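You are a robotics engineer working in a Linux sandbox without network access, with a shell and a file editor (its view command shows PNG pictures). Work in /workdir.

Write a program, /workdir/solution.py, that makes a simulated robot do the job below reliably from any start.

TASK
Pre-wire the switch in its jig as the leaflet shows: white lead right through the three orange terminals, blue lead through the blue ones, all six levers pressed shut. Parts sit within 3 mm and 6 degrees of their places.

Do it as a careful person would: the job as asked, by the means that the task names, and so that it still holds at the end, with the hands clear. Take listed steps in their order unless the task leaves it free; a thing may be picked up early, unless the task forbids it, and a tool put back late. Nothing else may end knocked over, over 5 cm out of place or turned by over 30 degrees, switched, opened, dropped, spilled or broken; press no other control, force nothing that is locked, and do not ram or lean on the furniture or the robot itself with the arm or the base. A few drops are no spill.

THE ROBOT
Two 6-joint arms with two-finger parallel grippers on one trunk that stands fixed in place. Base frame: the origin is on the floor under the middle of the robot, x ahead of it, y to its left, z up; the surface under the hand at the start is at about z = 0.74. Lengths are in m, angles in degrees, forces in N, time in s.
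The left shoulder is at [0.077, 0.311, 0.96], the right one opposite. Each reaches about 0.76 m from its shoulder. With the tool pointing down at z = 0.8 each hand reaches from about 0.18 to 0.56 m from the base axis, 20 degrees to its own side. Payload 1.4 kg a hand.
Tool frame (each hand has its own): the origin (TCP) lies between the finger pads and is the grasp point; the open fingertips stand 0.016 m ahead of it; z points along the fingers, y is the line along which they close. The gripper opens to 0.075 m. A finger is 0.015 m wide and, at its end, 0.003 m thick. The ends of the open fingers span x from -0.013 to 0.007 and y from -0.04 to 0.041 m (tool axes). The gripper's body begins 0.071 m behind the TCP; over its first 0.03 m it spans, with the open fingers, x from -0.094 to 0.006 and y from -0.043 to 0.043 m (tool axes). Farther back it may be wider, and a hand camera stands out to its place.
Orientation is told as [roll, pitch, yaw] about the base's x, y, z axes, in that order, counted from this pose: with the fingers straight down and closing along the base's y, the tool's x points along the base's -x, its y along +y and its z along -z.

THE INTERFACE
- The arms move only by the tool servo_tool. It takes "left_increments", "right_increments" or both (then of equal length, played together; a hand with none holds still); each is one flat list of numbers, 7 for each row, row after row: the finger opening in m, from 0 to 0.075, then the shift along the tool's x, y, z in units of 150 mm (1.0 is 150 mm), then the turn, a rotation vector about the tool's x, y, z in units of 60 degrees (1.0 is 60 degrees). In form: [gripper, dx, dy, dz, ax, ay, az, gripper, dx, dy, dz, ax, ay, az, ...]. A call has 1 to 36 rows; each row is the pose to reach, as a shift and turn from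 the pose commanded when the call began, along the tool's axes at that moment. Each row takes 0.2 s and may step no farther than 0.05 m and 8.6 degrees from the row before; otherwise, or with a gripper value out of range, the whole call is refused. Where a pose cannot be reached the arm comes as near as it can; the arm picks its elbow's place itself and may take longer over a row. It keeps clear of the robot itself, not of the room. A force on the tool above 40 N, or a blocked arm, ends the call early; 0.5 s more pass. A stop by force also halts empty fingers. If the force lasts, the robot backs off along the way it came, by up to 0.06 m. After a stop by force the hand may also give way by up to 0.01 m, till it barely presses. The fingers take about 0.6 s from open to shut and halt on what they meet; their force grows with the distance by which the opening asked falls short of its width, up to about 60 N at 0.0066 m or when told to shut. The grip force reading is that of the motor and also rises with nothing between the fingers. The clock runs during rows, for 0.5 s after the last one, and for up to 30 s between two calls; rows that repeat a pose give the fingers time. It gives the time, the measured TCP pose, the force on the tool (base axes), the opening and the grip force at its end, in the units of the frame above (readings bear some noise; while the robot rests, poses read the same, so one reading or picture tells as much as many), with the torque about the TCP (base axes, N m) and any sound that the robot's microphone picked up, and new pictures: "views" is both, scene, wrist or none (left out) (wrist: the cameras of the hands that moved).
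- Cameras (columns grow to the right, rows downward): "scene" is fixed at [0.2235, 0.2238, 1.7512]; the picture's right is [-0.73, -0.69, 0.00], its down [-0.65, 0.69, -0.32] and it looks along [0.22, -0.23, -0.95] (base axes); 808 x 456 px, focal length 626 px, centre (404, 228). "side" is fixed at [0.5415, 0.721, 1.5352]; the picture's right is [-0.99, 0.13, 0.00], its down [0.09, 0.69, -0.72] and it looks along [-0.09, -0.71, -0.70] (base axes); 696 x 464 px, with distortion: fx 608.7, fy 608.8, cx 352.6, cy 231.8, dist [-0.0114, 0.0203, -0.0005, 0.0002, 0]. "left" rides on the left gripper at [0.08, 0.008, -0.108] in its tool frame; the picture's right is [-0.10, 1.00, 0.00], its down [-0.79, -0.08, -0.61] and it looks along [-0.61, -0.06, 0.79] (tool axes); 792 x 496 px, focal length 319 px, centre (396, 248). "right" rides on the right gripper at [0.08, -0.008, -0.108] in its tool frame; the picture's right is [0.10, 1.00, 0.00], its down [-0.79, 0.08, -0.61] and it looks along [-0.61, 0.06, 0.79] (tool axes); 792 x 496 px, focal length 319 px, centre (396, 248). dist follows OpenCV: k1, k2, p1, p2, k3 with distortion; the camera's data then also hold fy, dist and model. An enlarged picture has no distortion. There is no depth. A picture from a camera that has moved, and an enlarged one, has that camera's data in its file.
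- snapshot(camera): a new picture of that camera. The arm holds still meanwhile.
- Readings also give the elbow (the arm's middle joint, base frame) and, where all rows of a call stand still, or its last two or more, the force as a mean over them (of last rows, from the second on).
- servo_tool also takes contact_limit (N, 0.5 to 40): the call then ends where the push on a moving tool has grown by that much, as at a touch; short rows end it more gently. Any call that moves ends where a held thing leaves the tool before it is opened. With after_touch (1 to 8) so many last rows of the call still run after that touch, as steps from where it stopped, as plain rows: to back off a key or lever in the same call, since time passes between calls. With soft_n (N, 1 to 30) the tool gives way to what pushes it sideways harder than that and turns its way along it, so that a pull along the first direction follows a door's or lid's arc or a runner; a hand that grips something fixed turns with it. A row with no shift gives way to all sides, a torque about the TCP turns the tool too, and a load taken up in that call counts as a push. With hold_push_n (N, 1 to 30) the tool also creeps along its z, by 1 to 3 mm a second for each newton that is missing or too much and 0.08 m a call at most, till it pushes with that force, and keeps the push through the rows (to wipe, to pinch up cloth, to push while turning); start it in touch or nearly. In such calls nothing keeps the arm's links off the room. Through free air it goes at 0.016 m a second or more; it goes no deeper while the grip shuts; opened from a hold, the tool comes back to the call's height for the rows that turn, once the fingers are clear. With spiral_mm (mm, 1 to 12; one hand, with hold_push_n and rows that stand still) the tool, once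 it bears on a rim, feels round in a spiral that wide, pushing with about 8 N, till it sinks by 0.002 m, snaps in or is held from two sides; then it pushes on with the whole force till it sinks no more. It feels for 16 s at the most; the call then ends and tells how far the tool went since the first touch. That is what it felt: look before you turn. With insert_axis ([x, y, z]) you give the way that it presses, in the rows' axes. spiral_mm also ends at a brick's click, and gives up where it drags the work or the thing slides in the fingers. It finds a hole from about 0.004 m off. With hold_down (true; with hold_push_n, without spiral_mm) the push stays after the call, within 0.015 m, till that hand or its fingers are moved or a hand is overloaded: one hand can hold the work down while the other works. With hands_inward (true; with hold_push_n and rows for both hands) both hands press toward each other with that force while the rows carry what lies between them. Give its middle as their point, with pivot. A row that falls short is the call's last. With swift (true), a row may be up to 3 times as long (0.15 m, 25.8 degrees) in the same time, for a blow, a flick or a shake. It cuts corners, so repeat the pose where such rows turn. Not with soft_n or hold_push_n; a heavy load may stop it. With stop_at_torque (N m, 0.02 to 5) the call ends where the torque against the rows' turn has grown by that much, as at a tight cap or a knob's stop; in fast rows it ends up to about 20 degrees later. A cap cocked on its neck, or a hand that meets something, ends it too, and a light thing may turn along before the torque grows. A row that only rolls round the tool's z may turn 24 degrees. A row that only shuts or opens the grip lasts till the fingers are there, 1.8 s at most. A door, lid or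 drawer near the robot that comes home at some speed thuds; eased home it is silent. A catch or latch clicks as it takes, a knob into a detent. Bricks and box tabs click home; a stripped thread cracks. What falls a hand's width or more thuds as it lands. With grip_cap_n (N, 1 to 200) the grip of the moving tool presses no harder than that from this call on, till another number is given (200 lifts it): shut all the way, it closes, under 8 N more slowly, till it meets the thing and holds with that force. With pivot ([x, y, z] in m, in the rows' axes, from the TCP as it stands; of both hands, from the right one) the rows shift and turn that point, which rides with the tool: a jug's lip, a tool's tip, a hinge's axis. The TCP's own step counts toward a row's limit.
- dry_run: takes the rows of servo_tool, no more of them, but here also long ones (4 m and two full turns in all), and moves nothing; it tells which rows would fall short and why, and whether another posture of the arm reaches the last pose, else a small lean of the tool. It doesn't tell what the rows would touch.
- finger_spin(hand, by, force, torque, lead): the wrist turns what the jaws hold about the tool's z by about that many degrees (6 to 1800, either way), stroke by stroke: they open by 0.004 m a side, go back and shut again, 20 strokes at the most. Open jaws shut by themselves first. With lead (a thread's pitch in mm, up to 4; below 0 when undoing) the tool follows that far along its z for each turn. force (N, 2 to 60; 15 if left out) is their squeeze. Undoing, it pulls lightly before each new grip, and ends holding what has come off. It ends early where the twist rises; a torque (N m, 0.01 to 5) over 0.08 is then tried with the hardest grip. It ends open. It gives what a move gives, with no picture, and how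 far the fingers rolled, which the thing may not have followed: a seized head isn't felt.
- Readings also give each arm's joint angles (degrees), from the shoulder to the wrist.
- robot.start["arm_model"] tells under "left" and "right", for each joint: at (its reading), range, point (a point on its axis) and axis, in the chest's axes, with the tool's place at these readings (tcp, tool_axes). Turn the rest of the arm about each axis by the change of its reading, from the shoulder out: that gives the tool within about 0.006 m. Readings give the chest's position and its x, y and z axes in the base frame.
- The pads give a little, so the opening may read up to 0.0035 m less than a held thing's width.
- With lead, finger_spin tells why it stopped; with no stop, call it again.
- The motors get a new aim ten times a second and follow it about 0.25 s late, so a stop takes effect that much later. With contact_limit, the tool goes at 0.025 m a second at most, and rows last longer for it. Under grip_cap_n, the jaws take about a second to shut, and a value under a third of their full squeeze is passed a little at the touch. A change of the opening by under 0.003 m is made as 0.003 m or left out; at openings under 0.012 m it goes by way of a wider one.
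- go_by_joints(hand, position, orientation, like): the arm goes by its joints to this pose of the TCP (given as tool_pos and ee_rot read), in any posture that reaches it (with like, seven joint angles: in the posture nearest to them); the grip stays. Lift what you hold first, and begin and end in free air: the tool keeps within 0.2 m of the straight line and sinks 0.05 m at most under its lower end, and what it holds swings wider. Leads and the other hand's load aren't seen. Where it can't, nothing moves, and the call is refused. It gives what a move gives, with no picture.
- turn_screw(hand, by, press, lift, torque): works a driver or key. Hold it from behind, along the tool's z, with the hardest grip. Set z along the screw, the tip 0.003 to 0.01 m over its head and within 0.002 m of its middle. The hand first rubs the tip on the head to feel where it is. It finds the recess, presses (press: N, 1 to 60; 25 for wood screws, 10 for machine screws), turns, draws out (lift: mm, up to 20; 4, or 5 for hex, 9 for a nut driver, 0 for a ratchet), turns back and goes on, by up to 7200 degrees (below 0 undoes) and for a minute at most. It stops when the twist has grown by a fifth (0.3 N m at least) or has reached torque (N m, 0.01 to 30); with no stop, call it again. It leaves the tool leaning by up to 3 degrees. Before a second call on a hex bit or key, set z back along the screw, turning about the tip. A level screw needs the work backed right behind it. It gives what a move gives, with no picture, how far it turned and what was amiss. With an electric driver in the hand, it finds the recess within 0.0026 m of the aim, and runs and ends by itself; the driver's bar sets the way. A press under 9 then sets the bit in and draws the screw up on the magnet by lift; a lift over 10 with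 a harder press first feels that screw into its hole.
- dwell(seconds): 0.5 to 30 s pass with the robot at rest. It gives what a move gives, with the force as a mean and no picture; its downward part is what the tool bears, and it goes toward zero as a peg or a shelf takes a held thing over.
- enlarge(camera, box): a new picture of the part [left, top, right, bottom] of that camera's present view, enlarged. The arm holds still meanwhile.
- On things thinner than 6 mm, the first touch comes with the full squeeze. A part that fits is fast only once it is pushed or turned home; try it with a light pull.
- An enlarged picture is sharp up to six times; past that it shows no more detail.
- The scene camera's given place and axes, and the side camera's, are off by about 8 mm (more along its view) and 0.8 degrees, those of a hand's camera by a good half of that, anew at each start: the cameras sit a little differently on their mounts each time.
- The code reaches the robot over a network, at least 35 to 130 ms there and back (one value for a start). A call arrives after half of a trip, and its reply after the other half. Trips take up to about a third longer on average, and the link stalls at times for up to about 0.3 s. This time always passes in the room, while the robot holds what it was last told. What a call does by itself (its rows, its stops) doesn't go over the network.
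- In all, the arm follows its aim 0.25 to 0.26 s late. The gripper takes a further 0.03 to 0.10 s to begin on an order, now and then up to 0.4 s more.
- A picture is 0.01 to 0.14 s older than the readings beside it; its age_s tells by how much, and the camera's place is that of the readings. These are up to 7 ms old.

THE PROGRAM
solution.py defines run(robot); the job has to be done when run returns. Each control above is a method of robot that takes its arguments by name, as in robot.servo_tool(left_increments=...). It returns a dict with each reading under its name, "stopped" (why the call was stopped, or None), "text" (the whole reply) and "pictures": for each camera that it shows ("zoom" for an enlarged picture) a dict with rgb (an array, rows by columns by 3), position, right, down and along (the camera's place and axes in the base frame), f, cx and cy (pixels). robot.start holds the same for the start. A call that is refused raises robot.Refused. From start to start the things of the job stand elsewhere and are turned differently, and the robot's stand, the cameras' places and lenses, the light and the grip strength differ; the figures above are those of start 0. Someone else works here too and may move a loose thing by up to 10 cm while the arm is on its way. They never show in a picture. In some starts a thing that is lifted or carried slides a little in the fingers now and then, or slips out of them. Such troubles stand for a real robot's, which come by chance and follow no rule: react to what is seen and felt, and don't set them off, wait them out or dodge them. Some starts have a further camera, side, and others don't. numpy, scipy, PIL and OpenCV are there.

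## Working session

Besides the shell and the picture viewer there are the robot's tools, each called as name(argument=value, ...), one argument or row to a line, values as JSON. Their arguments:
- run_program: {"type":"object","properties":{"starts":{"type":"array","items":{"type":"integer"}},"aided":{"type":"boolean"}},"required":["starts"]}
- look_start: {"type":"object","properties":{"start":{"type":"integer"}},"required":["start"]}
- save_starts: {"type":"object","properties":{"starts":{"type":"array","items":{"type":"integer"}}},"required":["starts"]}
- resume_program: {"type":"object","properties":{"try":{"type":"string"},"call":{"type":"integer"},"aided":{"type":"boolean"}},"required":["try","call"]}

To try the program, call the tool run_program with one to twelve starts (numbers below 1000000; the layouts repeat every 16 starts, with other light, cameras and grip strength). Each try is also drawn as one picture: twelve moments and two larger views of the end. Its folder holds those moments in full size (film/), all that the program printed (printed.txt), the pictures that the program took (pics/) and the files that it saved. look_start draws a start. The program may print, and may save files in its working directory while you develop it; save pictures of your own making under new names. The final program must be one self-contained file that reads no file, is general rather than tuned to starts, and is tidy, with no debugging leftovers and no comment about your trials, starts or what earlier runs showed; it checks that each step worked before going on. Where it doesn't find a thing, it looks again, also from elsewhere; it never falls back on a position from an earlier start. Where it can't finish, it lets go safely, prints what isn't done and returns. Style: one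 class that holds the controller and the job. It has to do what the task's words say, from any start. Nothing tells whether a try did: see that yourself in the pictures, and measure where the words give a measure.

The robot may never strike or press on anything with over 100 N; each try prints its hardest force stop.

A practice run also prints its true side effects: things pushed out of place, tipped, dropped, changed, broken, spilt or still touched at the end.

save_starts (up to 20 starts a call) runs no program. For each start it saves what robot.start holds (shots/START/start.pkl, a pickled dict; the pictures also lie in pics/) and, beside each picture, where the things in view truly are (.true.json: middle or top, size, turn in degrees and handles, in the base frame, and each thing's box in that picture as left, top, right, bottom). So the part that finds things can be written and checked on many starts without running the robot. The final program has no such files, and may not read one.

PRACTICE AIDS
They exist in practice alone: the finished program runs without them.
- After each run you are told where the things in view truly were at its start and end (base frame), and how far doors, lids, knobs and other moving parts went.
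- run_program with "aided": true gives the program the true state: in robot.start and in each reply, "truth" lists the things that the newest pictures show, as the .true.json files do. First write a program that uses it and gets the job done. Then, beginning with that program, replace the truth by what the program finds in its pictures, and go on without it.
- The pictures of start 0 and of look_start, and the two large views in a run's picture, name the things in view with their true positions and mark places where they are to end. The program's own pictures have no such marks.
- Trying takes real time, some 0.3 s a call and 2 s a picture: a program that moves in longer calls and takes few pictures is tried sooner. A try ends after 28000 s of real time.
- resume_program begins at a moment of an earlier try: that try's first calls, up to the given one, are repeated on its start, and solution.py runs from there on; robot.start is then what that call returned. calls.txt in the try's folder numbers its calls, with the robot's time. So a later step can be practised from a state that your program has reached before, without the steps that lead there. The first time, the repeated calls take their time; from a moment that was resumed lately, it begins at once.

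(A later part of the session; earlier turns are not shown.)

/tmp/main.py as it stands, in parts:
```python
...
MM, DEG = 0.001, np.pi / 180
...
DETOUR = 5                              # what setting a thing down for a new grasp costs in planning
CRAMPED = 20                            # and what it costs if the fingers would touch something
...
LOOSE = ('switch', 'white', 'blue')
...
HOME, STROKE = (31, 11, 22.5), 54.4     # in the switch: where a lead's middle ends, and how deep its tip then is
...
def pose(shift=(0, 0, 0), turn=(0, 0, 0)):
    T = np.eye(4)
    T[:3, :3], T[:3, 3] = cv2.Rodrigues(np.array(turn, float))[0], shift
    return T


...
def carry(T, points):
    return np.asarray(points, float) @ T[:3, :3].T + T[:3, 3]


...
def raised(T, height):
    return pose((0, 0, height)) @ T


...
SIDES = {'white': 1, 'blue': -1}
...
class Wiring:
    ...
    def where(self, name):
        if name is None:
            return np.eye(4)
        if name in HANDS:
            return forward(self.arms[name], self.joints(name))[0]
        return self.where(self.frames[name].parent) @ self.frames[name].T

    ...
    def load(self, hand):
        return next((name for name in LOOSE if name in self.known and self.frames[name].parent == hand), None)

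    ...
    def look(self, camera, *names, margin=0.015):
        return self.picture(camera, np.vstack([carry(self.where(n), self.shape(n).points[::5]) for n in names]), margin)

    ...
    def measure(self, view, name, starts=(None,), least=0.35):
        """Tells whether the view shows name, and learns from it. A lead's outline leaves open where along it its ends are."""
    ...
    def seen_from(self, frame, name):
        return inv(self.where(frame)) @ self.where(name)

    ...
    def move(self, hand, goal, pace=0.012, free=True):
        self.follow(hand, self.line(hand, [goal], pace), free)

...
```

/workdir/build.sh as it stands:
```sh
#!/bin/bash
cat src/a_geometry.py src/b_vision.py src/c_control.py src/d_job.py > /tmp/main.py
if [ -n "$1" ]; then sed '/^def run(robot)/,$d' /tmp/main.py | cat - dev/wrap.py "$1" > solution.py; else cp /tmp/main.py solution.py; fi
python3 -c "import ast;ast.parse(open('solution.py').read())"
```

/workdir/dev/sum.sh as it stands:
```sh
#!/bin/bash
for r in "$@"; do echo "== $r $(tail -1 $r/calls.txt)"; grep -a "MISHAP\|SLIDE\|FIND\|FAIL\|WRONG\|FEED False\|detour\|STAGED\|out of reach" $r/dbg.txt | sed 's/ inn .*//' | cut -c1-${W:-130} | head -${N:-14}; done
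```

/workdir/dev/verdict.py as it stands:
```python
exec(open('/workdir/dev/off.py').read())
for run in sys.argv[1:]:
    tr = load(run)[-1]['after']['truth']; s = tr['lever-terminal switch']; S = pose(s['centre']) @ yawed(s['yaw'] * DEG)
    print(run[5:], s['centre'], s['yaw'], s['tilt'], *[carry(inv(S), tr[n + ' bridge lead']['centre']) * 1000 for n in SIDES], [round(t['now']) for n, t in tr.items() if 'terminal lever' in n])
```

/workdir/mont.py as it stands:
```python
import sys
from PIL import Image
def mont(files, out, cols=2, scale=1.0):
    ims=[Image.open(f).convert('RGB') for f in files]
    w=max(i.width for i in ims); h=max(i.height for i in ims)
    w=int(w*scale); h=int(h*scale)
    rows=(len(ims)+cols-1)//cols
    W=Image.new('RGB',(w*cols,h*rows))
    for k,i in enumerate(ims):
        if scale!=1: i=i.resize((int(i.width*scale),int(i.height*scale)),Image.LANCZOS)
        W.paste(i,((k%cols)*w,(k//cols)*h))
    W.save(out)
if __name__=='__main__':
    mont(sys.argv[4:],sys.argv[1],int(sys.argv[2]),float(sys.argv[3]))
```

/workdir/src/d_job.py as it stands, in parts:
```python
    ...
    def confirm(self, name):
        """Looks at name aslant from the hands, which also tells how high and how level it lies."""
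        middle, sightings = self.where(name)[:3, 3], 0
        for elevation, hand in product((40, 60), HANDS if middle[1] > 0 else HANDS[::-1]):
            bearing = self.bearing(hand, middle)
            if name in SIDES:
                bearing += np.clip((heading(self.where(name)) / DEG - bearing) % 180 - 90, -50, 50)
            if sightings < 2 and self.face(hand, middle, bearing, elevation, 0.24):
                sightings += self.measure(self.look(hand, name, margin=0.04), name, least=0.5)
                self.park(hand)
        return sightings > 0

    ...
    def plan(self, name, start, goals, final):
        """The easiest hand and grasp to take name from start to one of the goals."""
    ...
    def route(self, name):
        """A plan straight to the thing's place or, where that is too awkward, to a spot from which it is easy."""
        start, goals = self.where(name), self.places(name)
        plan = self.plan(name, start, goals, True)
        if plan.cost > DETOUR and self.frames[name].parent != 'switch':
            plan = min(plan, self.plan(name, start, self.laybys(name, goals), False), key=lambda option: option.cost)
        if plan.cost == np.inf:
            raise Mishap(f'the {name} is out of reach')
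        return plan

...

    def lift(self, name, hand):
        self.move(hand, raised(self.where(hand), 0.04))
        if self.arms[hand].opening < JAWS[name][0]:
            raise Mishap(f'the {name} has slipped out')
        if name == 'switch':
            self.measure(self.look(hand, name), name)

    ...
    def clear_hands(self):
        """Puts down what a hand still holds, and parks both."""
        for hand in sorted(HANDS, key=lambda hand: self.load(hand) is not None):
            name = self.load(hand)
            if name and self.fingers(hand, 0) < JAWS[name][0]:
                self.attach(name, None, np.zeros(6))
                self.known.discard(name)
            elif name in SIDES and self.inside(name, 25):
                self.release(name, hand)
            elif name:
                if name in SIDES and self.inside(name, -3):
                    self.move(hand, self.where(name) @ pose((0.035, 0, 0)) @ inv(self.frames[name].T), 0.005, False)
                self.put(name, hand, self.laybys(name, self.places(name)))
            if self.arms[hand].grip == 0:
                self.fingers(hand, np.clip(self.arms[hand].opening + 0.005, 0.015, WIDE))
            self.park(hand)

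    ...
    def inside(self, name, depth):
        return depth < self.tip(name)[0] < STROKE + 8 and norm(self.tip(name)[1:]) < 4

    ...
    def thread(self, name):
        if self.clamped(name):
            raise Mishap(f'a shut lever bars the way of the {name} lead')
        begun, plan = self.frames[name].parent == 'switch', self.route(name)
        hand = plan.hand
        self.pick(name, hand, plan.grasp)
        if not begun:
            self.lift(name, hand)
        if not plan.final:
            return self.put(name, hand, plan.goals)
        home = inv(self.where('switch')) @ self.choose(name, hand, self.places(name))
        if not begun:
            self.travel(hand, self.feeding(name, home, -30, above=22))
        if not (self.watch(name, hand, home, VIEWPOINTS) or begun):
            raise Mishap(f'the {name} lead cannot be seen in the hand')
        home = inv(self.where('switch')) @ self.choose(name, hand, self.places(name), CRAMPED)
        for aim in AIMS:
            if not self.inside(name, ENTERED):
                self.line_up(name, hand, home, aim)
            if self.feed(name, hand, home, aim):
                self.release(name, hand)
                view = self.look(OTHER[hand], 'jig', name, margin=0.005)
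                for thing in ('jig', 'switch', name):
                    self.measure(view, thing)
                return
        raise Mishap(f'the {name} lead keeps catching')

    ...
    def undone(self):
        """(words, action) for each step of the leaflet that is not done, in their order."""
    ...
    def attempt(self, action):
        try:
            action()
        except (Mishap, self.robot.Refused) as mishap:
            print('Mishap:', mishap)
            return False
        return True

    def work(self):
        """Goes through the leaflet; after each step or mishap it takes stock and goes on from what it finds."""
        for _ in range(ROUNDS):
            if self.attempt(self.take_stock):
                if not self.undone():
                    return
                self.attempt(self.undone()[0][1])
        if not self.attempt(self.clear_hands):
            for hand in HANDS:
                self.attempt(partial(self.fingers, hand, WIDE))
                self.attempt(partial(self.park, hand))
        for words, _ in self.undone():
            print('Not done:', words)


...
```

```bash
cd /workdir && python3 - <<'E'
p='src/d_job.py'; s=open(p).read()
def rep(a,b):
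    global s
    assert s.count(a)==1,(a,s.count(a)); s=s.replace(a,b)
rep("""                sightings += self.measure(self.look(hand, name, margin=0.04), name, least=0.5)
""","""                view = self.look(hand, name, margin=0.04)
                if name in LOOSE:
                    self.measure(view, 'jig', least=0.5)
                sightings += self.measure(view, name, least=0.5)
""")
rep("""        if plan.cost > DETOUR and self.frames[name].parent != 'switch':
""","""        if plan.cost > (CRAMPED if self.frames[name].parent == 'switch' else DETOUR):
""")
rep("""    def lift(self, name, hand):
        self.move(hand, raised(self.where(hand), 0.04))
""","""    def withdraw(self, name, hand):
        \"\"\"Draws a held lead clear of the terminals if its tip may be in one.\"\"\"
        tip = carry(self.seen_from('switch', name), (-58 * MM, 0, 0))
        if (np.abs(tip / MM - (0, 0, HOME[2])) < (35, 21, 10)).all():
            self.move(hand, pose(self.where('switch')[:3, 0] * (0.045 - tip[0])) @ self.where(hand), 0.005, False)

    def lift(self, name, hand):
        if name in SIDES:
            self.withdraw(name, hand)
        self.move(hand, raised(self.where(hand), 0.04))
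""")
rep("""                if name in SIDES and self.inside(name, -3):
                    self.move(hand, self.where(name) @ pose((0.035, 0, 0)) @ inv(self.frames[name].T), 0.005, False)
""","""                if name in SIDES:
                    self.withdraw(name, hand)
""")
rep("""        begun, plan = self.frames[name].parent == 'switch', self.route(name)
        hand = plan.hand
""","""        plan = self.route(name)
        hand, begun = plan.hand, plan.final and self.frames[name].parent == 'switch'
""")
rep("""            if self.attempt(self.take_stock):
                if not self.undone():
                    return
                self.attempt(self.undone()[0][1])
""","""            if not any(self.attempt(self.take_stock) for _ in range(4)):
                break
            if not self.undone():
                return
            self.attempt(self.undone()[0][1])
""")
open(p,'w').write(s)
E
./build.sh dev/stage.py
```

```text
(no output)
```

run_program(
  starts=[114],
  aided=true,
)

```text
start 114: the program ran to its end; ended at 628 s after 353 calls; force stops 0; side effects: none; picture: runs/043_start114/film.png
truly, at the start (base frame, m): lever-terminal switch middle [0.438, 0.061, 0.754], turned 129.0 degrees; white bridge lead middle [0.452, -0.29, 0.765], turned -90.0 degrees; blue bridge lead middle [0.408, -0.29, 0.765], turned -90.0 degrees; grey bell push module middle [0.42, 0.29, 0.757], turned -90.0 degrees; white socket module middle [0.42, 0.235, 0.757], turned -90.0 degrees; red pigtail middle [0.511, 0.284, 0.788], turned -90.0 degrees; cream switch module middle [0.42, 0.18, 0.757], turned -90.0 degrees; blue pigtail middle [0.547, 0.283, 0.788], turned -90.0 degrees; white face plate middle [0.44, 0.605, 0.757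], turned -90.0 degrees; first blue terminal lever middle [0.433, 0.082, 0.776], turned to 60.0 degrees (shut 0.0, open 60.0); first orange terminal lever middle [0.418, 0.071, 0.776], turned to 60.0 degrees (shut 0.0, open 60.0); second blue terminal lever middle [0.445, 0.067, 0.776], turned to 60.0 degrees (shut 0.0, open 60.0); second orange terminal lever middle [0.431, 0.055, 0.776], turned to 60.0 degrees (shut 0.0, open 60.0); third blue terminal lever middle [0.458, 0.052, 0.776], turned to 60.0 degrees (shut 0.0, open 60.0); third orange terminal lever middle [0.443, 0.04, 0.776], turned to 60.0 degrees (shut 0.0, open 60.0)
truly, at the end (base frame, m): lever-terminal switch middle [0.476, -0.1, 0.772], turned -90.0 degrees; white bridge lead middle [0.487, -0.131, 0.781], turned -89.0 degrees; blue bridge lead middle [0.464, -0.131, 0.781], turned -91.0 degrees; grey bell push module middle [0.42, 0.29, 0.757], turned -90.0 degrees; first blue terminal lever middle [0.462, -0.12, 0.787], turned to 0.0 degrees (shut 0.0, open 60.0); white face plate middle [0.44, 0.605, 0.757], turned -90.0 degrees; second blue terminal lever middle [0.462, -0.1, 0.787], turned to 0.0 degrees (shut 0.0, open 60.0); first orange terminal lever middle [0.489, -0.12, 0.787], turned to -0.0 degrees (shut 0.0, open 60.0); third blue terminal lever middle [0.462, -0.081, 0.787], turned to 0.0 degrees (shut 0.0, open 60.0); second orange terminal lever middle [0.489, -0.1, 0.787], turned to -0.0 degrees (shut 0.0, open 60.0); white socket module middle [0.42, 0.235, 0.757], turned -90.0 degrees; third orange terminal lever middle [0.489, -0.081, 0.787], turned to -0.0 degrees (shut 0.0, open 60.0); red pigtail middle [0.511, 0.284, 0.788], turned -90.0 degrees; brown pigtail middle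 [0.512, 0.252, 0.788], turned -90.0 degrees; cream switch module middle [0.42, 0.18, 0.757], turned -90.0 degrees; blue pigtail middle [0.547, 0.283, 0.788], turned -90.0 degrees
truly, parts that move: first blue terminal lever turns from 0 (shut) to 60 (open) degrees: 60 at the start, 0 to 60 on the way, 0 at the end; first orange terminal lever turns from 0 (shut) to 60 (open) degrees: 60 at the start, 0 to 60 on the way, -0 at the end; second blue terminal lever turns from 0 (shut) to 60 (open) degrees: 60 at the start, 0 to 60 on the way, 0 at the end; second orange terminal lever turns from 0 (shut) to 60 (open) degrees: 60 at the start, 0 to 60 on the way, -0 at the end; third blue terminal lever turns from 0 (shut) to 60 (open) degrees: 60 at the start, 0 to 60 on the way, 0 at the end; third orange terminal lever turns from 0 (shut) to 60 (open) degrees: 60 at the start, 0 to 60 on the way, -0 at the end
Mishap: staged
Mishap: staged
Mishap: staged
```

```bash
cd /workdir && N=30 dev/sum.sh runs/043_start114; python3 dev/verdict.py runs/043_start114 runs/042_start113; rm -rf src_v6; cp -r src src_v6; ./build.sh; wc solution.py
```

```text
== runs/043_start114 353 627.6 s snapshot
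   0.0 STAGED {'switch': np.str_('low'), 'white': np.str_('in'), 'blue': np.str_('way')}
  34.1 ROUTE switch left detour 5.0 took 1.3
  64.2 STAGED drop switch [359.57  -0.07 757.5 ]
  68.9 MISHAP staged
  78.3 FIND switch [ 0.36 -0.    0.76]
 180.3 STAGED drop white [ 488.7  -181.64  781.8 ]
 186.2 MISHAP staged
 199.3 FIND white [ 0.49 -0.18  0.79]
 199.3 v48 scene camera white FAIL share 0.13 n 14
 199.3 v48 scene camera white FAIL share 0.31 n 51
 199.3 SLIDE white 29.5 
 398.0 STAGED drop blue [ 454.39 -243.69  804.75]
 402.1 MISHAP staged
 409.4 FIND blue [ 0.45 -0.24  0.8 ]
 409.4 v94 scene camera blue FAIL share 0.02 n 3
 409.4 v94 scene camera blue FAIL share 0.02 n 4
 409.4 v94 scene camera blue FAIL share 0.02 n 3
 431.6 ROUTE blue right detour 5.0 took 1.5
 469.2 v101 right camera jig FAIL share 0.00 n 0
043_start114 [0.476, -0.1, 0.772] -90.0 0 [31. 11.  9.] [ 31. -12.   9.] [0, 0, 0, 0, 0, 0]
042_start113 [0.476, -0.05, 0.772] -90.0 0 [30. 10.  9.] [ 30. -12.   9.] [0, 0, 0, 0, 0, 0]
 1373  9166 73477 solution.py
```

run_program(
  starts=[201,202,203,204],
)

```text
start 201: the program ran to its end; ended at 388 s after 243 calls; force stops 0; side effects: none; picture: runs/044_start201/film.png
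truly, at the start (base frame, m): lever-terminal switch middle [0.502, 0.3, 0.754], turned 178.0 degrees; white bridge lead middle [0.452, -0.09, 0.765], turned -90.0 degrees; blue bridge lead middle [0.408, -0.09, 0.765], turned -90.0 degrees; grey bell push module middle [0.42, 0.49, 0.757], turned -90.0 degrees; white socket module middle [0.42, 0.435, 0.757], turned -90.0 degrees; cream switch module middle [0.42, 0.38, 0.757], turned -90.0 degrees; red pigtail middle [0.511, 0.484, 0.788], turned -90.0 degrees; brown pigtail middle [0.512, 0.452, 0.788], turned -90.0 degrees; white pigtail middle [0.512, 0.418, 0.788], turned -90.0 degrees; first blue terminal lever middle [0.482, 0.31, 0.776], turned to 60.0 degrees (shut 0.0, open 60.0); blue pigtail middle [0.547, 0.483, 0.788], turned -90.0 degrees; green pigtail middle [0.547, 0.45, 0.788], turned -90.0 degrees; black pigtail middle [0.548, 0.418, 0.788], turned -90.0 degrees; first orange terminal lever middle [0.482, 0.291, 0.776], turned to 60.0 degrees (shut 0.0, open 60.0); second blue terminal lever middle [0.502, 0.309, 0.776], turned to 60.0 degrees (shut 0.0, open 60.0); yellow pigtail middle [0.548, 0.386, 0.788], turned -90.0 degrees
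truly, at the end (base frame, m): lever-terminal switch middle [0.475, 0.1, 0.772], turned -91.0 degrees; white bridge lead middle [0.485, 0.07, 0.781], turned -92.0 degrees; blue bridge lead middle [0.464, 0.07, 0.781], turned -91.0 degrees; white socket module middle [0.42, 0.435, 0.757], turned -90.0 degrees; grey bell push module middle [0.42, 0.49, 0.757], turned -90.0 degrees; cream switch module middle [0.42, 0.38, 0.757], turned -90.0 degrees; brown pigtail middle [0.512, 0.452, 0.788], turned -90.0 degrees; white pigtail middle [0.512, 0.418, 0.788], turned -90.0 degrees; red pigtail middle [0.511, 0.484, 0.788], turned -90.0 degrees; green pigtail middle [0.547, 0.45, 0.788], turned -90.0 degrees; black pigtail middle [0.548, 0.418, 0.788], turned -90.0 degrees; blue pigtail middle [0.547, 0.483, 0.788], turned -90.0 degrees; yellow pigtail middle [0.548, 0.386, 0.788], turned -90.0 degrees; third blue terminal lever middle [0.461, 0.12, 0.787], turned to 0.0 degrees (shut 0.0, open 60.0); third orange terminal lever middle [0.489, 0.12, 0.787], turned to 0.0 degrees (shut 0.0, open 60.0); second blue terminal lever middle [0.461, 0.101, 0.787], turned to 0.0 degrees (shut 0.0, open 60.0)
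truly, parts that move: first blue terminal lever turns from 0 (shut) to 60 (open) degrees: 60 at the start, 0 to 60 on the way, 0 at the end; first orange terminal lever turns from 0 (shut) to 60 (open) degrees: 60 at the start, 0 to 60 on the way, -0 at the end; second blue terminal lever turns from 0 (shut) to 60 (open) degrees: 60 at the start, 0 to 60 on the way, 0 at the end; second orange terminal lever turns from 0 (shut) to 60 (open) degrees: 60 at the start, 0 to 60 on the way, -0 at the end; third orange terminal lever turns from 0 (shut) to 60 (open) degrees: 60 at the start, 0 to 60 on the way, 0 at the end; third blue terminal lever turns from 0 (shut) to 60 (open) degrees: 60 at the start, 0 to 60 on the way, 0 at the end

start 202: the program ran to its end; ended at 385 s after 237 calls; force stops 0; side effects: none; picture: runs/044_start202/film.png
truly, at the start (base frame, m): lever-terminal switch middle [0.56, 0.191, 0.754], turned -117.0 degrees; white bridge lead middle [0.452, -0.19, 0.765], turned -90.0 degrees; blue bridge lead middle [0.408, -0.19, 0.765], turned -90.0 degrees; grey bell push module middle [0.42, 0.39, 0.757], turned -90.0 degrees; white socket module middle [0.42, 0.335, 0.757], turned -90.0 degrees; red pigtail middle [0.511, 0.384, 0.788], turned -90.0 degrees; cream switch module middle [0.42, 0.28, 0.757], turned -90.0 degrees; brown pigtail middle [0.512, 0.352, 0.788], turned -90.0 degrees; white pigtail middle [0.512, 0.318, 0.788], turned -90.0 degrees; blue pigtail middle [0.547, 0.384, 0.788], turned -90.0 degrees; green pigtail middle [0.547, 0.35, 0.788], turned -90.0 degrees; black pigtail middle [0.548, 0.318, 0.788], turned -90.0 degrees; yellow pigtail middle [0.548, 0.286, 0.788], turned -90.0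 degrees; white face plate middle [0.44, 0.705, 0.757], turned -90.0 degrees; third blue terminal lever middle [0.56, 0.213, 0.776], turned to 60.0 degrees (shut 0.0, open 60.0); second blue terminal lever middle [0.551, 0.196, 0.776], turned to 60.0 degrees (shut 0.0, open 60.0)
truly, at the end (base frame, m): lever-terminal switch middle [0.474, 0.001, 0.772], turned -90.0 degrees; white bridge lead middle [0.485, -0.03, 0.781], turned -90.0 degrees; blue bridge lead middle [0.463, -0.03, 0.781], turned -91.0 degrees; grey bell push module middle [0.42, 0.39, 0.757], turned -90.0 degrees; white socket module middle [0.42, 0.335, 0.757], turned -90.0 degrees; cream switch module middle [0.42, 0.28, 0.757], turned -90.0 degrees; red pigtail middle [0.511, 0.384, 0.788], turned -90.0 degrees; brown pigtail middle [0.512, 0.352, 0.788], turned -90.0 degrees; white pigtail middle [0.512, 0.318, 0.788], turned -90.0 degrees; blue pigtail middle [0.547, 0.384, 0.788], turned -90.0 degrees; green pigtail middle [0.547, 0.35, 0.788], turned -90.0 degrees; black pigtail middle [0.548, 0.318, 0.788], turned -90.0 degrees; first blue terminal lever middle [0.461, -0.019, 0.787], turned to 0.0 degrees (shut 0.0, open 60.0); white face plate middle [0.44, 0.705, 0.757], turned -90.0 degrees; yellow pigtail middle [0.548, 0.286, 0.788], turned -90.0 degrees; second blue terminal lever middle [0.461, 0.001, 0.787], turned to 0.1 degrees (shut 0.0, open 60.0)
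truly, parts that move: third blue terminal lever turns from 0 (shut) to 60 (open) degrees: 60 at the start, 0.1 to 60 on the way, 0.2 at the end; second blue terminal lever turns from 0 (shut) to 60 (open) degrees: 60 at the start, 0 to 60 on the way, 0.1 at the end; first blue terminal lever turns from 0 (shut) to 60 (open) degrees: 60 at the start, 0 to 60 on the way, 0 at the end; first orange terminal lever turns from 0 (shut) to 60 (open) degrees: 60 at the start, 0 to 60 on the way, -0 at the end; second orange terminal lever turns from 0 (shut) to 60 (open) degrees: 60 at the start, 0 to 60 on the way, -0 at the end; third orange terminal lever turns from 0 (shut) to 60 (open) degrees: 60 at the start, 0 to 60 on the way, -0 at the end

start 203: the program ran to its end; ended at 370 s after 225 calls; force stops 0; side effects: none; picture: runs/044_start203/film.png
truly, at the start (base frame, m): lever-terminal switch middle [0.395, 0.198, 0.754], turned 13.0 degrees; white bridge lead middle [0.452, -0.19, 0.765], turned -90.0 degrees; blue bridge lead middle [0.408, -0.19, 0.765], turned -90.0 degrees; grey bell push module middle [0.42, 0.39, 0.757], turned -90.0 degrees; white socket module middle [0.42, 0.335, 0.757], turned -90.0 degrees; cream switch module middle [0.42, 0.28, 0.757], turned -90.0 degrees; red pigtail middle [0.511, 0.384, 0.788], turned -90.0 degrees; brown pigtail middle [0.512, 0.352, 0.788], turned -90.0 degrees; third orange terminal lever middle [0.374, 0.203, 0.776], turned to 60.0 degrees (shut 0.0, open 60.0); white pigtail middle [0.512, 0.318, 0.788], turned -90.0 degrees; second orange terminal lever middle [0.393, 0.207, 0.776], turned to 60.0 degrees (shut 0.0, open 60.0); first orange terminal lever middle [0.412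, 0.211, 0.776], turned to 60.0 degrees (shut 0.0, open 60.0); blue pigtail middle [0.547, 0.383, 0.788], turned -90.0 degrees; third blue terminal lever middle [0.378, 0.184, 0.776], turned to 60.0 degrees (shut 0.0, open 60.0); second blue terminal lever middle [0.397, 0.188, 0.776], turned to 60.0 degrees (shut 0.0, open 60.0); green pigtail middle [0.547, 0.35, 0.788], turned -90.0 degrees
truly, at the end (base frame, m): lever-terminal switch middle [0.474, 0.001, 0.772], turned -90.0 degrees; white bridge lead middle [0.485, -0.03, 0.781], turned -91.0 degrees; blue bridge lead middle [0.463, -0.03, 0.781], turned -91.0 degrees; grey bell push module middle [0.42, 0.39, 0.757], turned -90.0 degrees; white socket module middle [0.42, 0.335, 0.757], turned -90.0 degrees; cream switch module middle [0.42, 0.28, 0.757], turned -90.0 degrees; red pigtail middle [0.511, 0.384, 0.788], turned -90.0 degrees; brown pigtail middle [0.512, 0.352, 0.788], turned -90.0 degrees; white pigtail middle [0.512, 0.318, 0.788], turned -90.0 degrees; blue pigtail middle [0.547, 0.383, 0.788], turned -90.0 degrees; green pigtail middle [0.547, 0.35, 0.788], turned -90.0 degrees; black pigtail middle [0.548, 0.318, 0.788], turned -90.0 degrees; white face plate middle [0.44, 0.705, 0.757], turned -90.0 degrees; first blue terminal lever middle [0.461, -0.019, 0.787], turned to 0.0 degrees (shut 0.0, open 60.0); yellow pigtail middle [0.548, 0.286, 0.788], turned -90.0 degrees; first orange terminal lever middle [0.488, -0.019, 0.787], turned to -0.0 degrees (shut 0.0, open 60.0)
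truly, parts that move: third orange terminal lever turns from 0 (shut) to 60 (open) degrees: 60 at the start, 0 to 60 on the way, 0 at the end; second orange terminal lever turns from 0 (shut) to 60 (open) degrees: 60 at the start, 0 to 60 on the way, -0 at the end; first orange terminal lever turns from 0 (shut) to 60 (open) degrees: 60 at the start, 0 to 60 on the way, -0 at the end; third blue terminal lever turns from 0 (shut) to 60 (open) degrees: 60 at the start, 0 to 60 on the way, 0.3 at the end; second blue terminal lever turns from 0 (shut) to 60 (open) degrees: 60 at the start, 0 to 60 on the way, 0 at the end; first blue terminal lever turns from 0 (shut) to 60 (open) degrees: 60 at the start, 0 to 60 on the way, 0 at the end

start 204: the program ran to its end; ended at 440 s after 267 calls; force stops 0; side effects: none; picture: runs/044_start204/film.png
truly, at the start (base frame, m): lever-terminal switch middle [0.46, 0.137, 0.754], turned 90.0 degrees; white bridge lead middle [0.452, -0.24, 0.765], turned -90.0 degrees; blue bridge lead middle [0.408, -0.24, 0.765], turned -90.0 degrees; third orange terminal lever middle [0.45, 0.117, 0.776], turned to 60.0 degrees (shut 0.0, open 60.0); second orange terminal lever middle [0.45, 0.137, 0.776], turned to 60.0 degrees (shut 0.0, open 60.0); first orange terminal lever middle [0.45, 0.156, 0.776], turned to 60.0 degrees (shut 0.0, open 60.0); third blue terminal lever middle [0.469, 0.117, 0.776], turned to 60.0 degrees (shut 0.0, open 60.0); second blue terminal lever middle [0.469, 0.137, 0.776], turned to 60.0 degrees (shut 0.0, open 60.0); first blue terminal lever middle [0.469, 0.156, 0.776], turned to 60.0 degrees (shut 0.0, open 60.0); cream switch module middle [0.42, 0.23, 0.757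], turned -90.0 degrees; white socket module middle [0.42, 0.285, 0.757], turned -90.0 degrees; white pigtail middle [0.512, 0.268, 0.788], turned -90.0 degrees; yellow pigtail middle [0.548, 0.236, 0.788], turned -90.0 degrees; brown pigtail middle [0.512, 0.302, 0.788], turned -90.0 degrees; black pigtail middle [0.548, 0.268, 0.788], turned -90.0 degrees; grey bell push module middle [0.42, 0.34, 0.757], turned -90.0 degrees
truly, at the end (base frame, m): lever-terminal switch middle [0.475, -0.05, 0.772], turned -89.0 degrees; white bridge lead middle [0.486, -0.081, 0.781], turned -90.0 degrees; blue bridge lead middle [0.464, -0.081, 0.781], turned -90.0 degrees; grey bell push module middle [0.42, 0.34, 0.757], turned -90.0 degrees; white socket module middle [0.42, 0.285, 0.757], turned -90.0 degrees; red pigtail middle [0.511, 0.334, 0.788], turned -90.0 degrees; cream switch module middle [0.42, 0.23, 0.757], turned -90.0 degrees; first blue terminal lever middle [0.462, -0.07, 0.787], turned to 0.0 degrees (shut 0.0, open 60.0); brown pigtail middle [0.512, 0.302, 0.788], turned -90.0 degrees; second blue terminal lever middle [0.461, -0.05, 0.787], turned to 0.0 degrees (shut 0.0, open 60.0); first orange terminal lever middle [0.489, -0.07, 0.787], turned to -0.0 degrees (shut 0.0, open 60.0); blue pigtail middle [0.547, 0.333, 0.788], turned -90.0 degrees; white pigtail middle [0.512, 0.268, 0.788], turned -90.0 degrees; third blue terminal lever middle [0.461, -0.031, 0.787], turned to 0.0 degrees (shut 0.0, open 60.0); second orange terminal lever middle [0.489, -0.05, 0.787], turned to -0.0 degrees (shut 0.0, open 60.0); green pigtail middle [0.547, 0.3, 0.788], turned -90.0 degrees
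truly, parts that move: third orange terminal lever turns from 0 (shut) to 60 (open) degrees: 60 at the start, 0 to 60 on the way, 0 at the end; second orange terminal lever turns from 0 (shut) to 60 (open) degrees: 60 at the start, 0 to 60 on the way, -0 at the end; first orange terminal lever turns from 0 (shut) to 60 (open) degrees: 60 at the start, 0 to 60 on the way, -0 at the end; third blue terminal lever turns from 0 (shut) to 60 (open) degrees: 60 at the start, 0 to 60 on the way, 0 at the end; second blue terminal lever turns from 0 (shut) to 60 (open) degrees: 60 at the start, 0 to 60 on the way, 0 at the end; first blue terminal lever turns from 0 (shut) to 60 (open) degrees: 60 at the start, 0 to 60 on the way, 0 at the end
```

View /workdir/runs/044_start202/film.png

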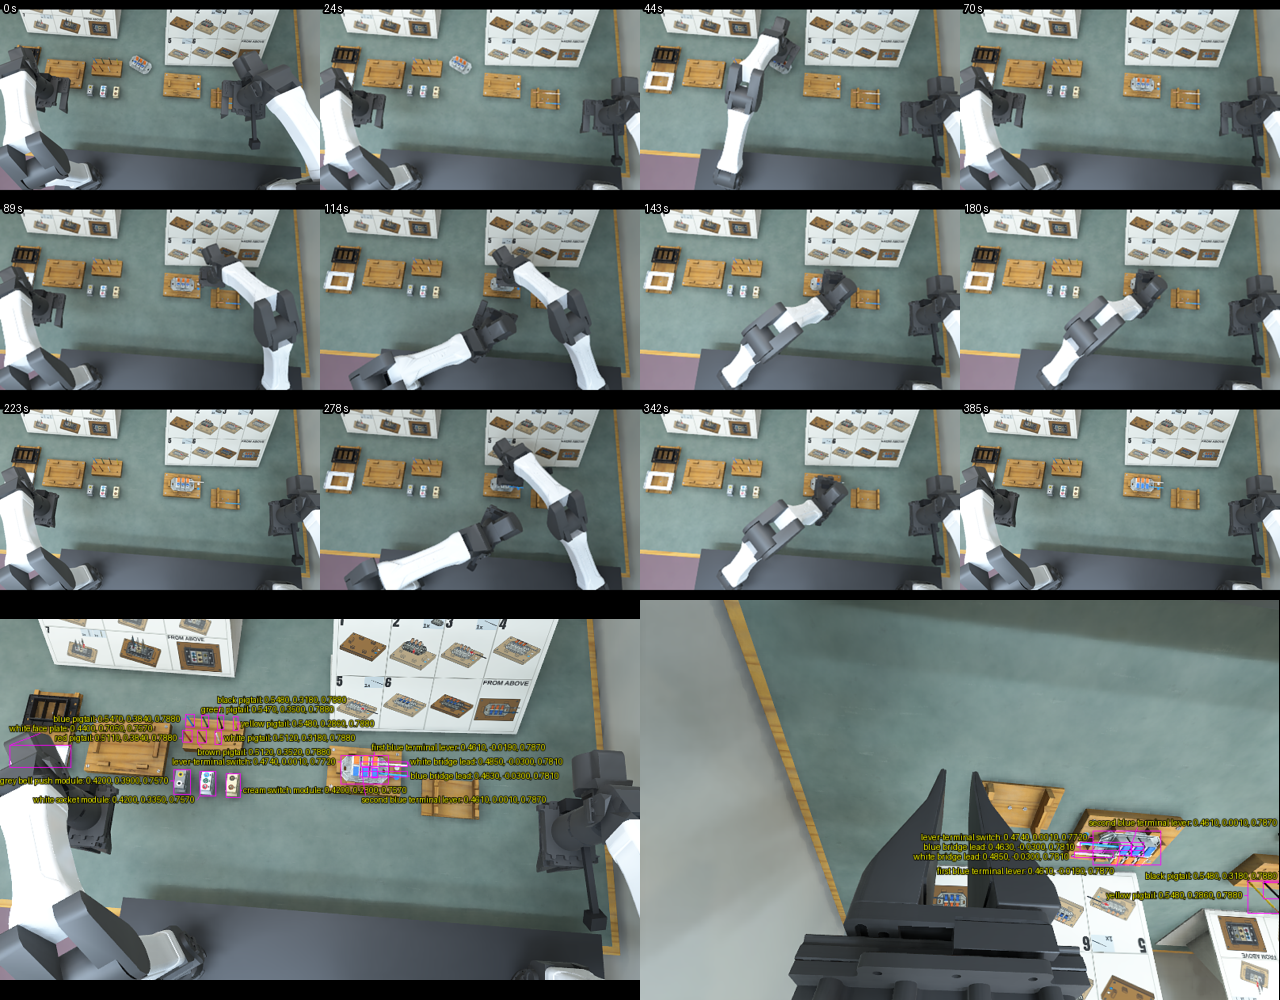

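```bash
cd /workdir && ls runs/044_start202 runs/044_start202/film | head -40; ls runs/044_start202/pics | tail -8; cat runs/044_start202/printed.txt; ls start0/pics; ls shots/113 shots/113/pics; python3 -c "
import json,glob
f=glob.glob('shots/113/pics/*scene*.true.json')[0]
d=json.load(open(f))
d=d if isinstance(d,list) else d
for t in (d if isinstance(d,list) else d.get('things',d)): 
    if 'lead' in str(t) or 'switch' in str(t) or 'jig' in str(t): print(t)
"
```

```text
runs/044_start202:
calls.txt
film
film.png
pics
printed.txt
solution.py

runs/044_start202/film:
00_0s.png
01_24s.png
02_44s.png
03_70s.png
04_89s.png
05_114s.png
06_143s.png
07_180s.png
08_223s.png
09_278s.png
10_342s.png
11_385s.png
270_zoom.json
270_zoom.png
271_zoom.json
271_zoom.png
272_zoom.json
272_zoom.png
273_scene.json
273_scene.png
000_left.json
000_left.png
000_right.json
000_right.png
000_scene.json
000_scene.png
000_side.json
000_side.png
shots/113:
pics
start.pkl

shots/113/pics:
000_left.json
000_left.png
000_left.true.json
000_right.json
000_right.png
000_right.true.json
000_scene.json
000_scene.png
000_scene.true.json
000_side.json
000_side.png
000_side.true.json
{'name': 'lever-terminal switch', 'centre': [0.557, 0.097, 0.754], 'size': [0.1, 0.058, 0.028], 'yaw': -2.0, 'tilt': 0, 'foot_top_z': [0.74, 0.767], 'box': [252, 283, 310, 336]}
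{'name': 'white bridge lead', 'centre': [0.452, -0.24, 0.765], 'size': [0.116, 0.004, 0.004], 'yaw': -90.0, 'tilt': 0, 'foot_top_z': [0.763, 0.766], 'box': [429, 174, 466, 219]}
{'name': 'blue bridge lead', 'centre': [0.408, -0.24, 0.765], 'size': [0.116, 0.004, 0.004], 'yaw': -90.0, 'tilt': 0, 'foot_top_z': [0.763, 0.766], 'box': [449, 186, 486, 232]}
{'name': 'cream switch module', 'centre': [0.42, 0.23, 0.757], 'size': [0.022, 0.051, 0.034], 'yaw': -90.0, 'tilt': 0, 'foot_top_z': [0.74, 0.774], 'box': [271, 407, 307, 440]}
```

```bash
cd /workdir && ls runs/044_start202/pics/*.png | tail -6 && python3 mont.py /tmp/m.png 2 0.8 $(ls runs/044_start202/pics/*zoom.png | tail -4)
```

```text
runs/044_start202/pics/256_zoom.png
runs/044_start202/pics/267_zoom.png
runs/044_start202/pics/270_zoom.png
runs/044_start202/pics/271_zoom.png
runs/044_start202/pics/272_zoom.png
runs/044_start202/pics/273_scene.png
```

View /tmp/m.png

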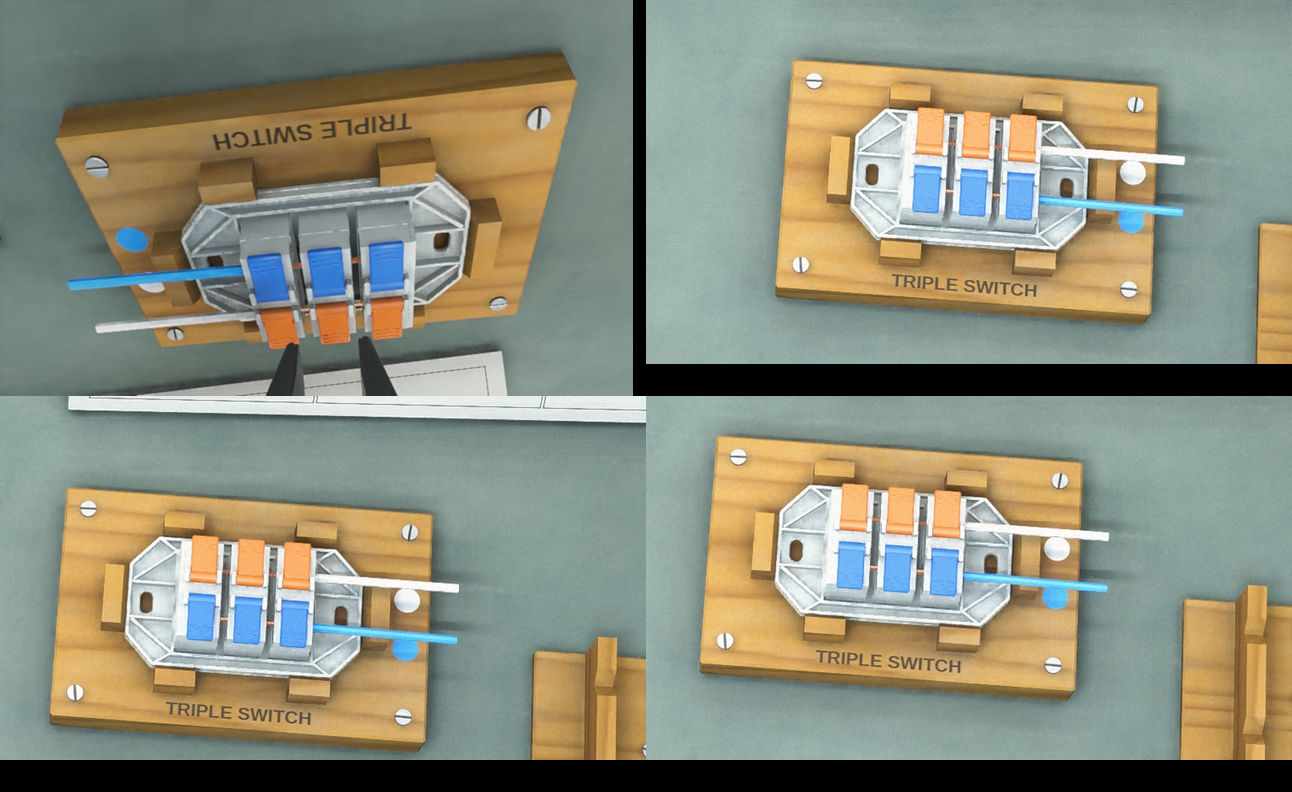

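```bash
cd /workdir && awk 'length>120 {print FILENAME": "FNR": "length}' src/*.py; python3 - <<'E'
import ast,re
s=open('solution.py').read(); t=ast.parse(s)
names=set()
for n in ast.walk(t):
    if isinstance(n,(ast.FunctionDef,ast.ClassDef)): names.add(n.name)
for n in t.body:
    if isinstance(n,ast.Assign):
        for m in ast.walk(n.targets[0]):
            if isinstance(m,ast.Name): names.add(m.id)
    if isinstance(n,(ast.Import,ast.ImportFrom)):
        for a in n.names: names.add(a.asname or a.name)
for n in sorted(names):
    c=len(re.findall(r'\b'+n+r'\b',s))
    if c<2: print('unused',n)
# unused locals / params
for f in ast.walk(t):
    if isinstance(f,ast.FunctionDef):
        st={m.id for m in ast.walk(f) if isinstance(m,ast.Name) and isinstance(m.ctx,ast.Store)}|{a.arg for a in f.args.args}
        ld={m.id for m in ast.walk(f) if isinstance(m,ast.Name) and isinstance(m.ctx,ast.Load)}
        u=st-ld-{'_','self'}
        if u: print(f.name,u)
E
```

```text
src/a_geometry.py: 45: 126
src/a_geometry.py: 50: 122
src/b_vision.py: 116: 123
src/b_vision.py: 170: 125
src/b_vision.py: 171: 122
src/c_control.py: 141: 123
src/c_control.py: 208: 126
src/c_control.py: 310: 121
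src/c_control.py: 318: 122
src/c_control.py: 331: 121
src/c_control.py: 408: 121
src/d_job.py: 84: 122
src/d_job.py: 121: 135
src/d_job.py: 130: 126
src/d_job.py: 183: 135
src/d_job.py: 184: 121
src/d_job.py: 204: 130
unused __init__
```

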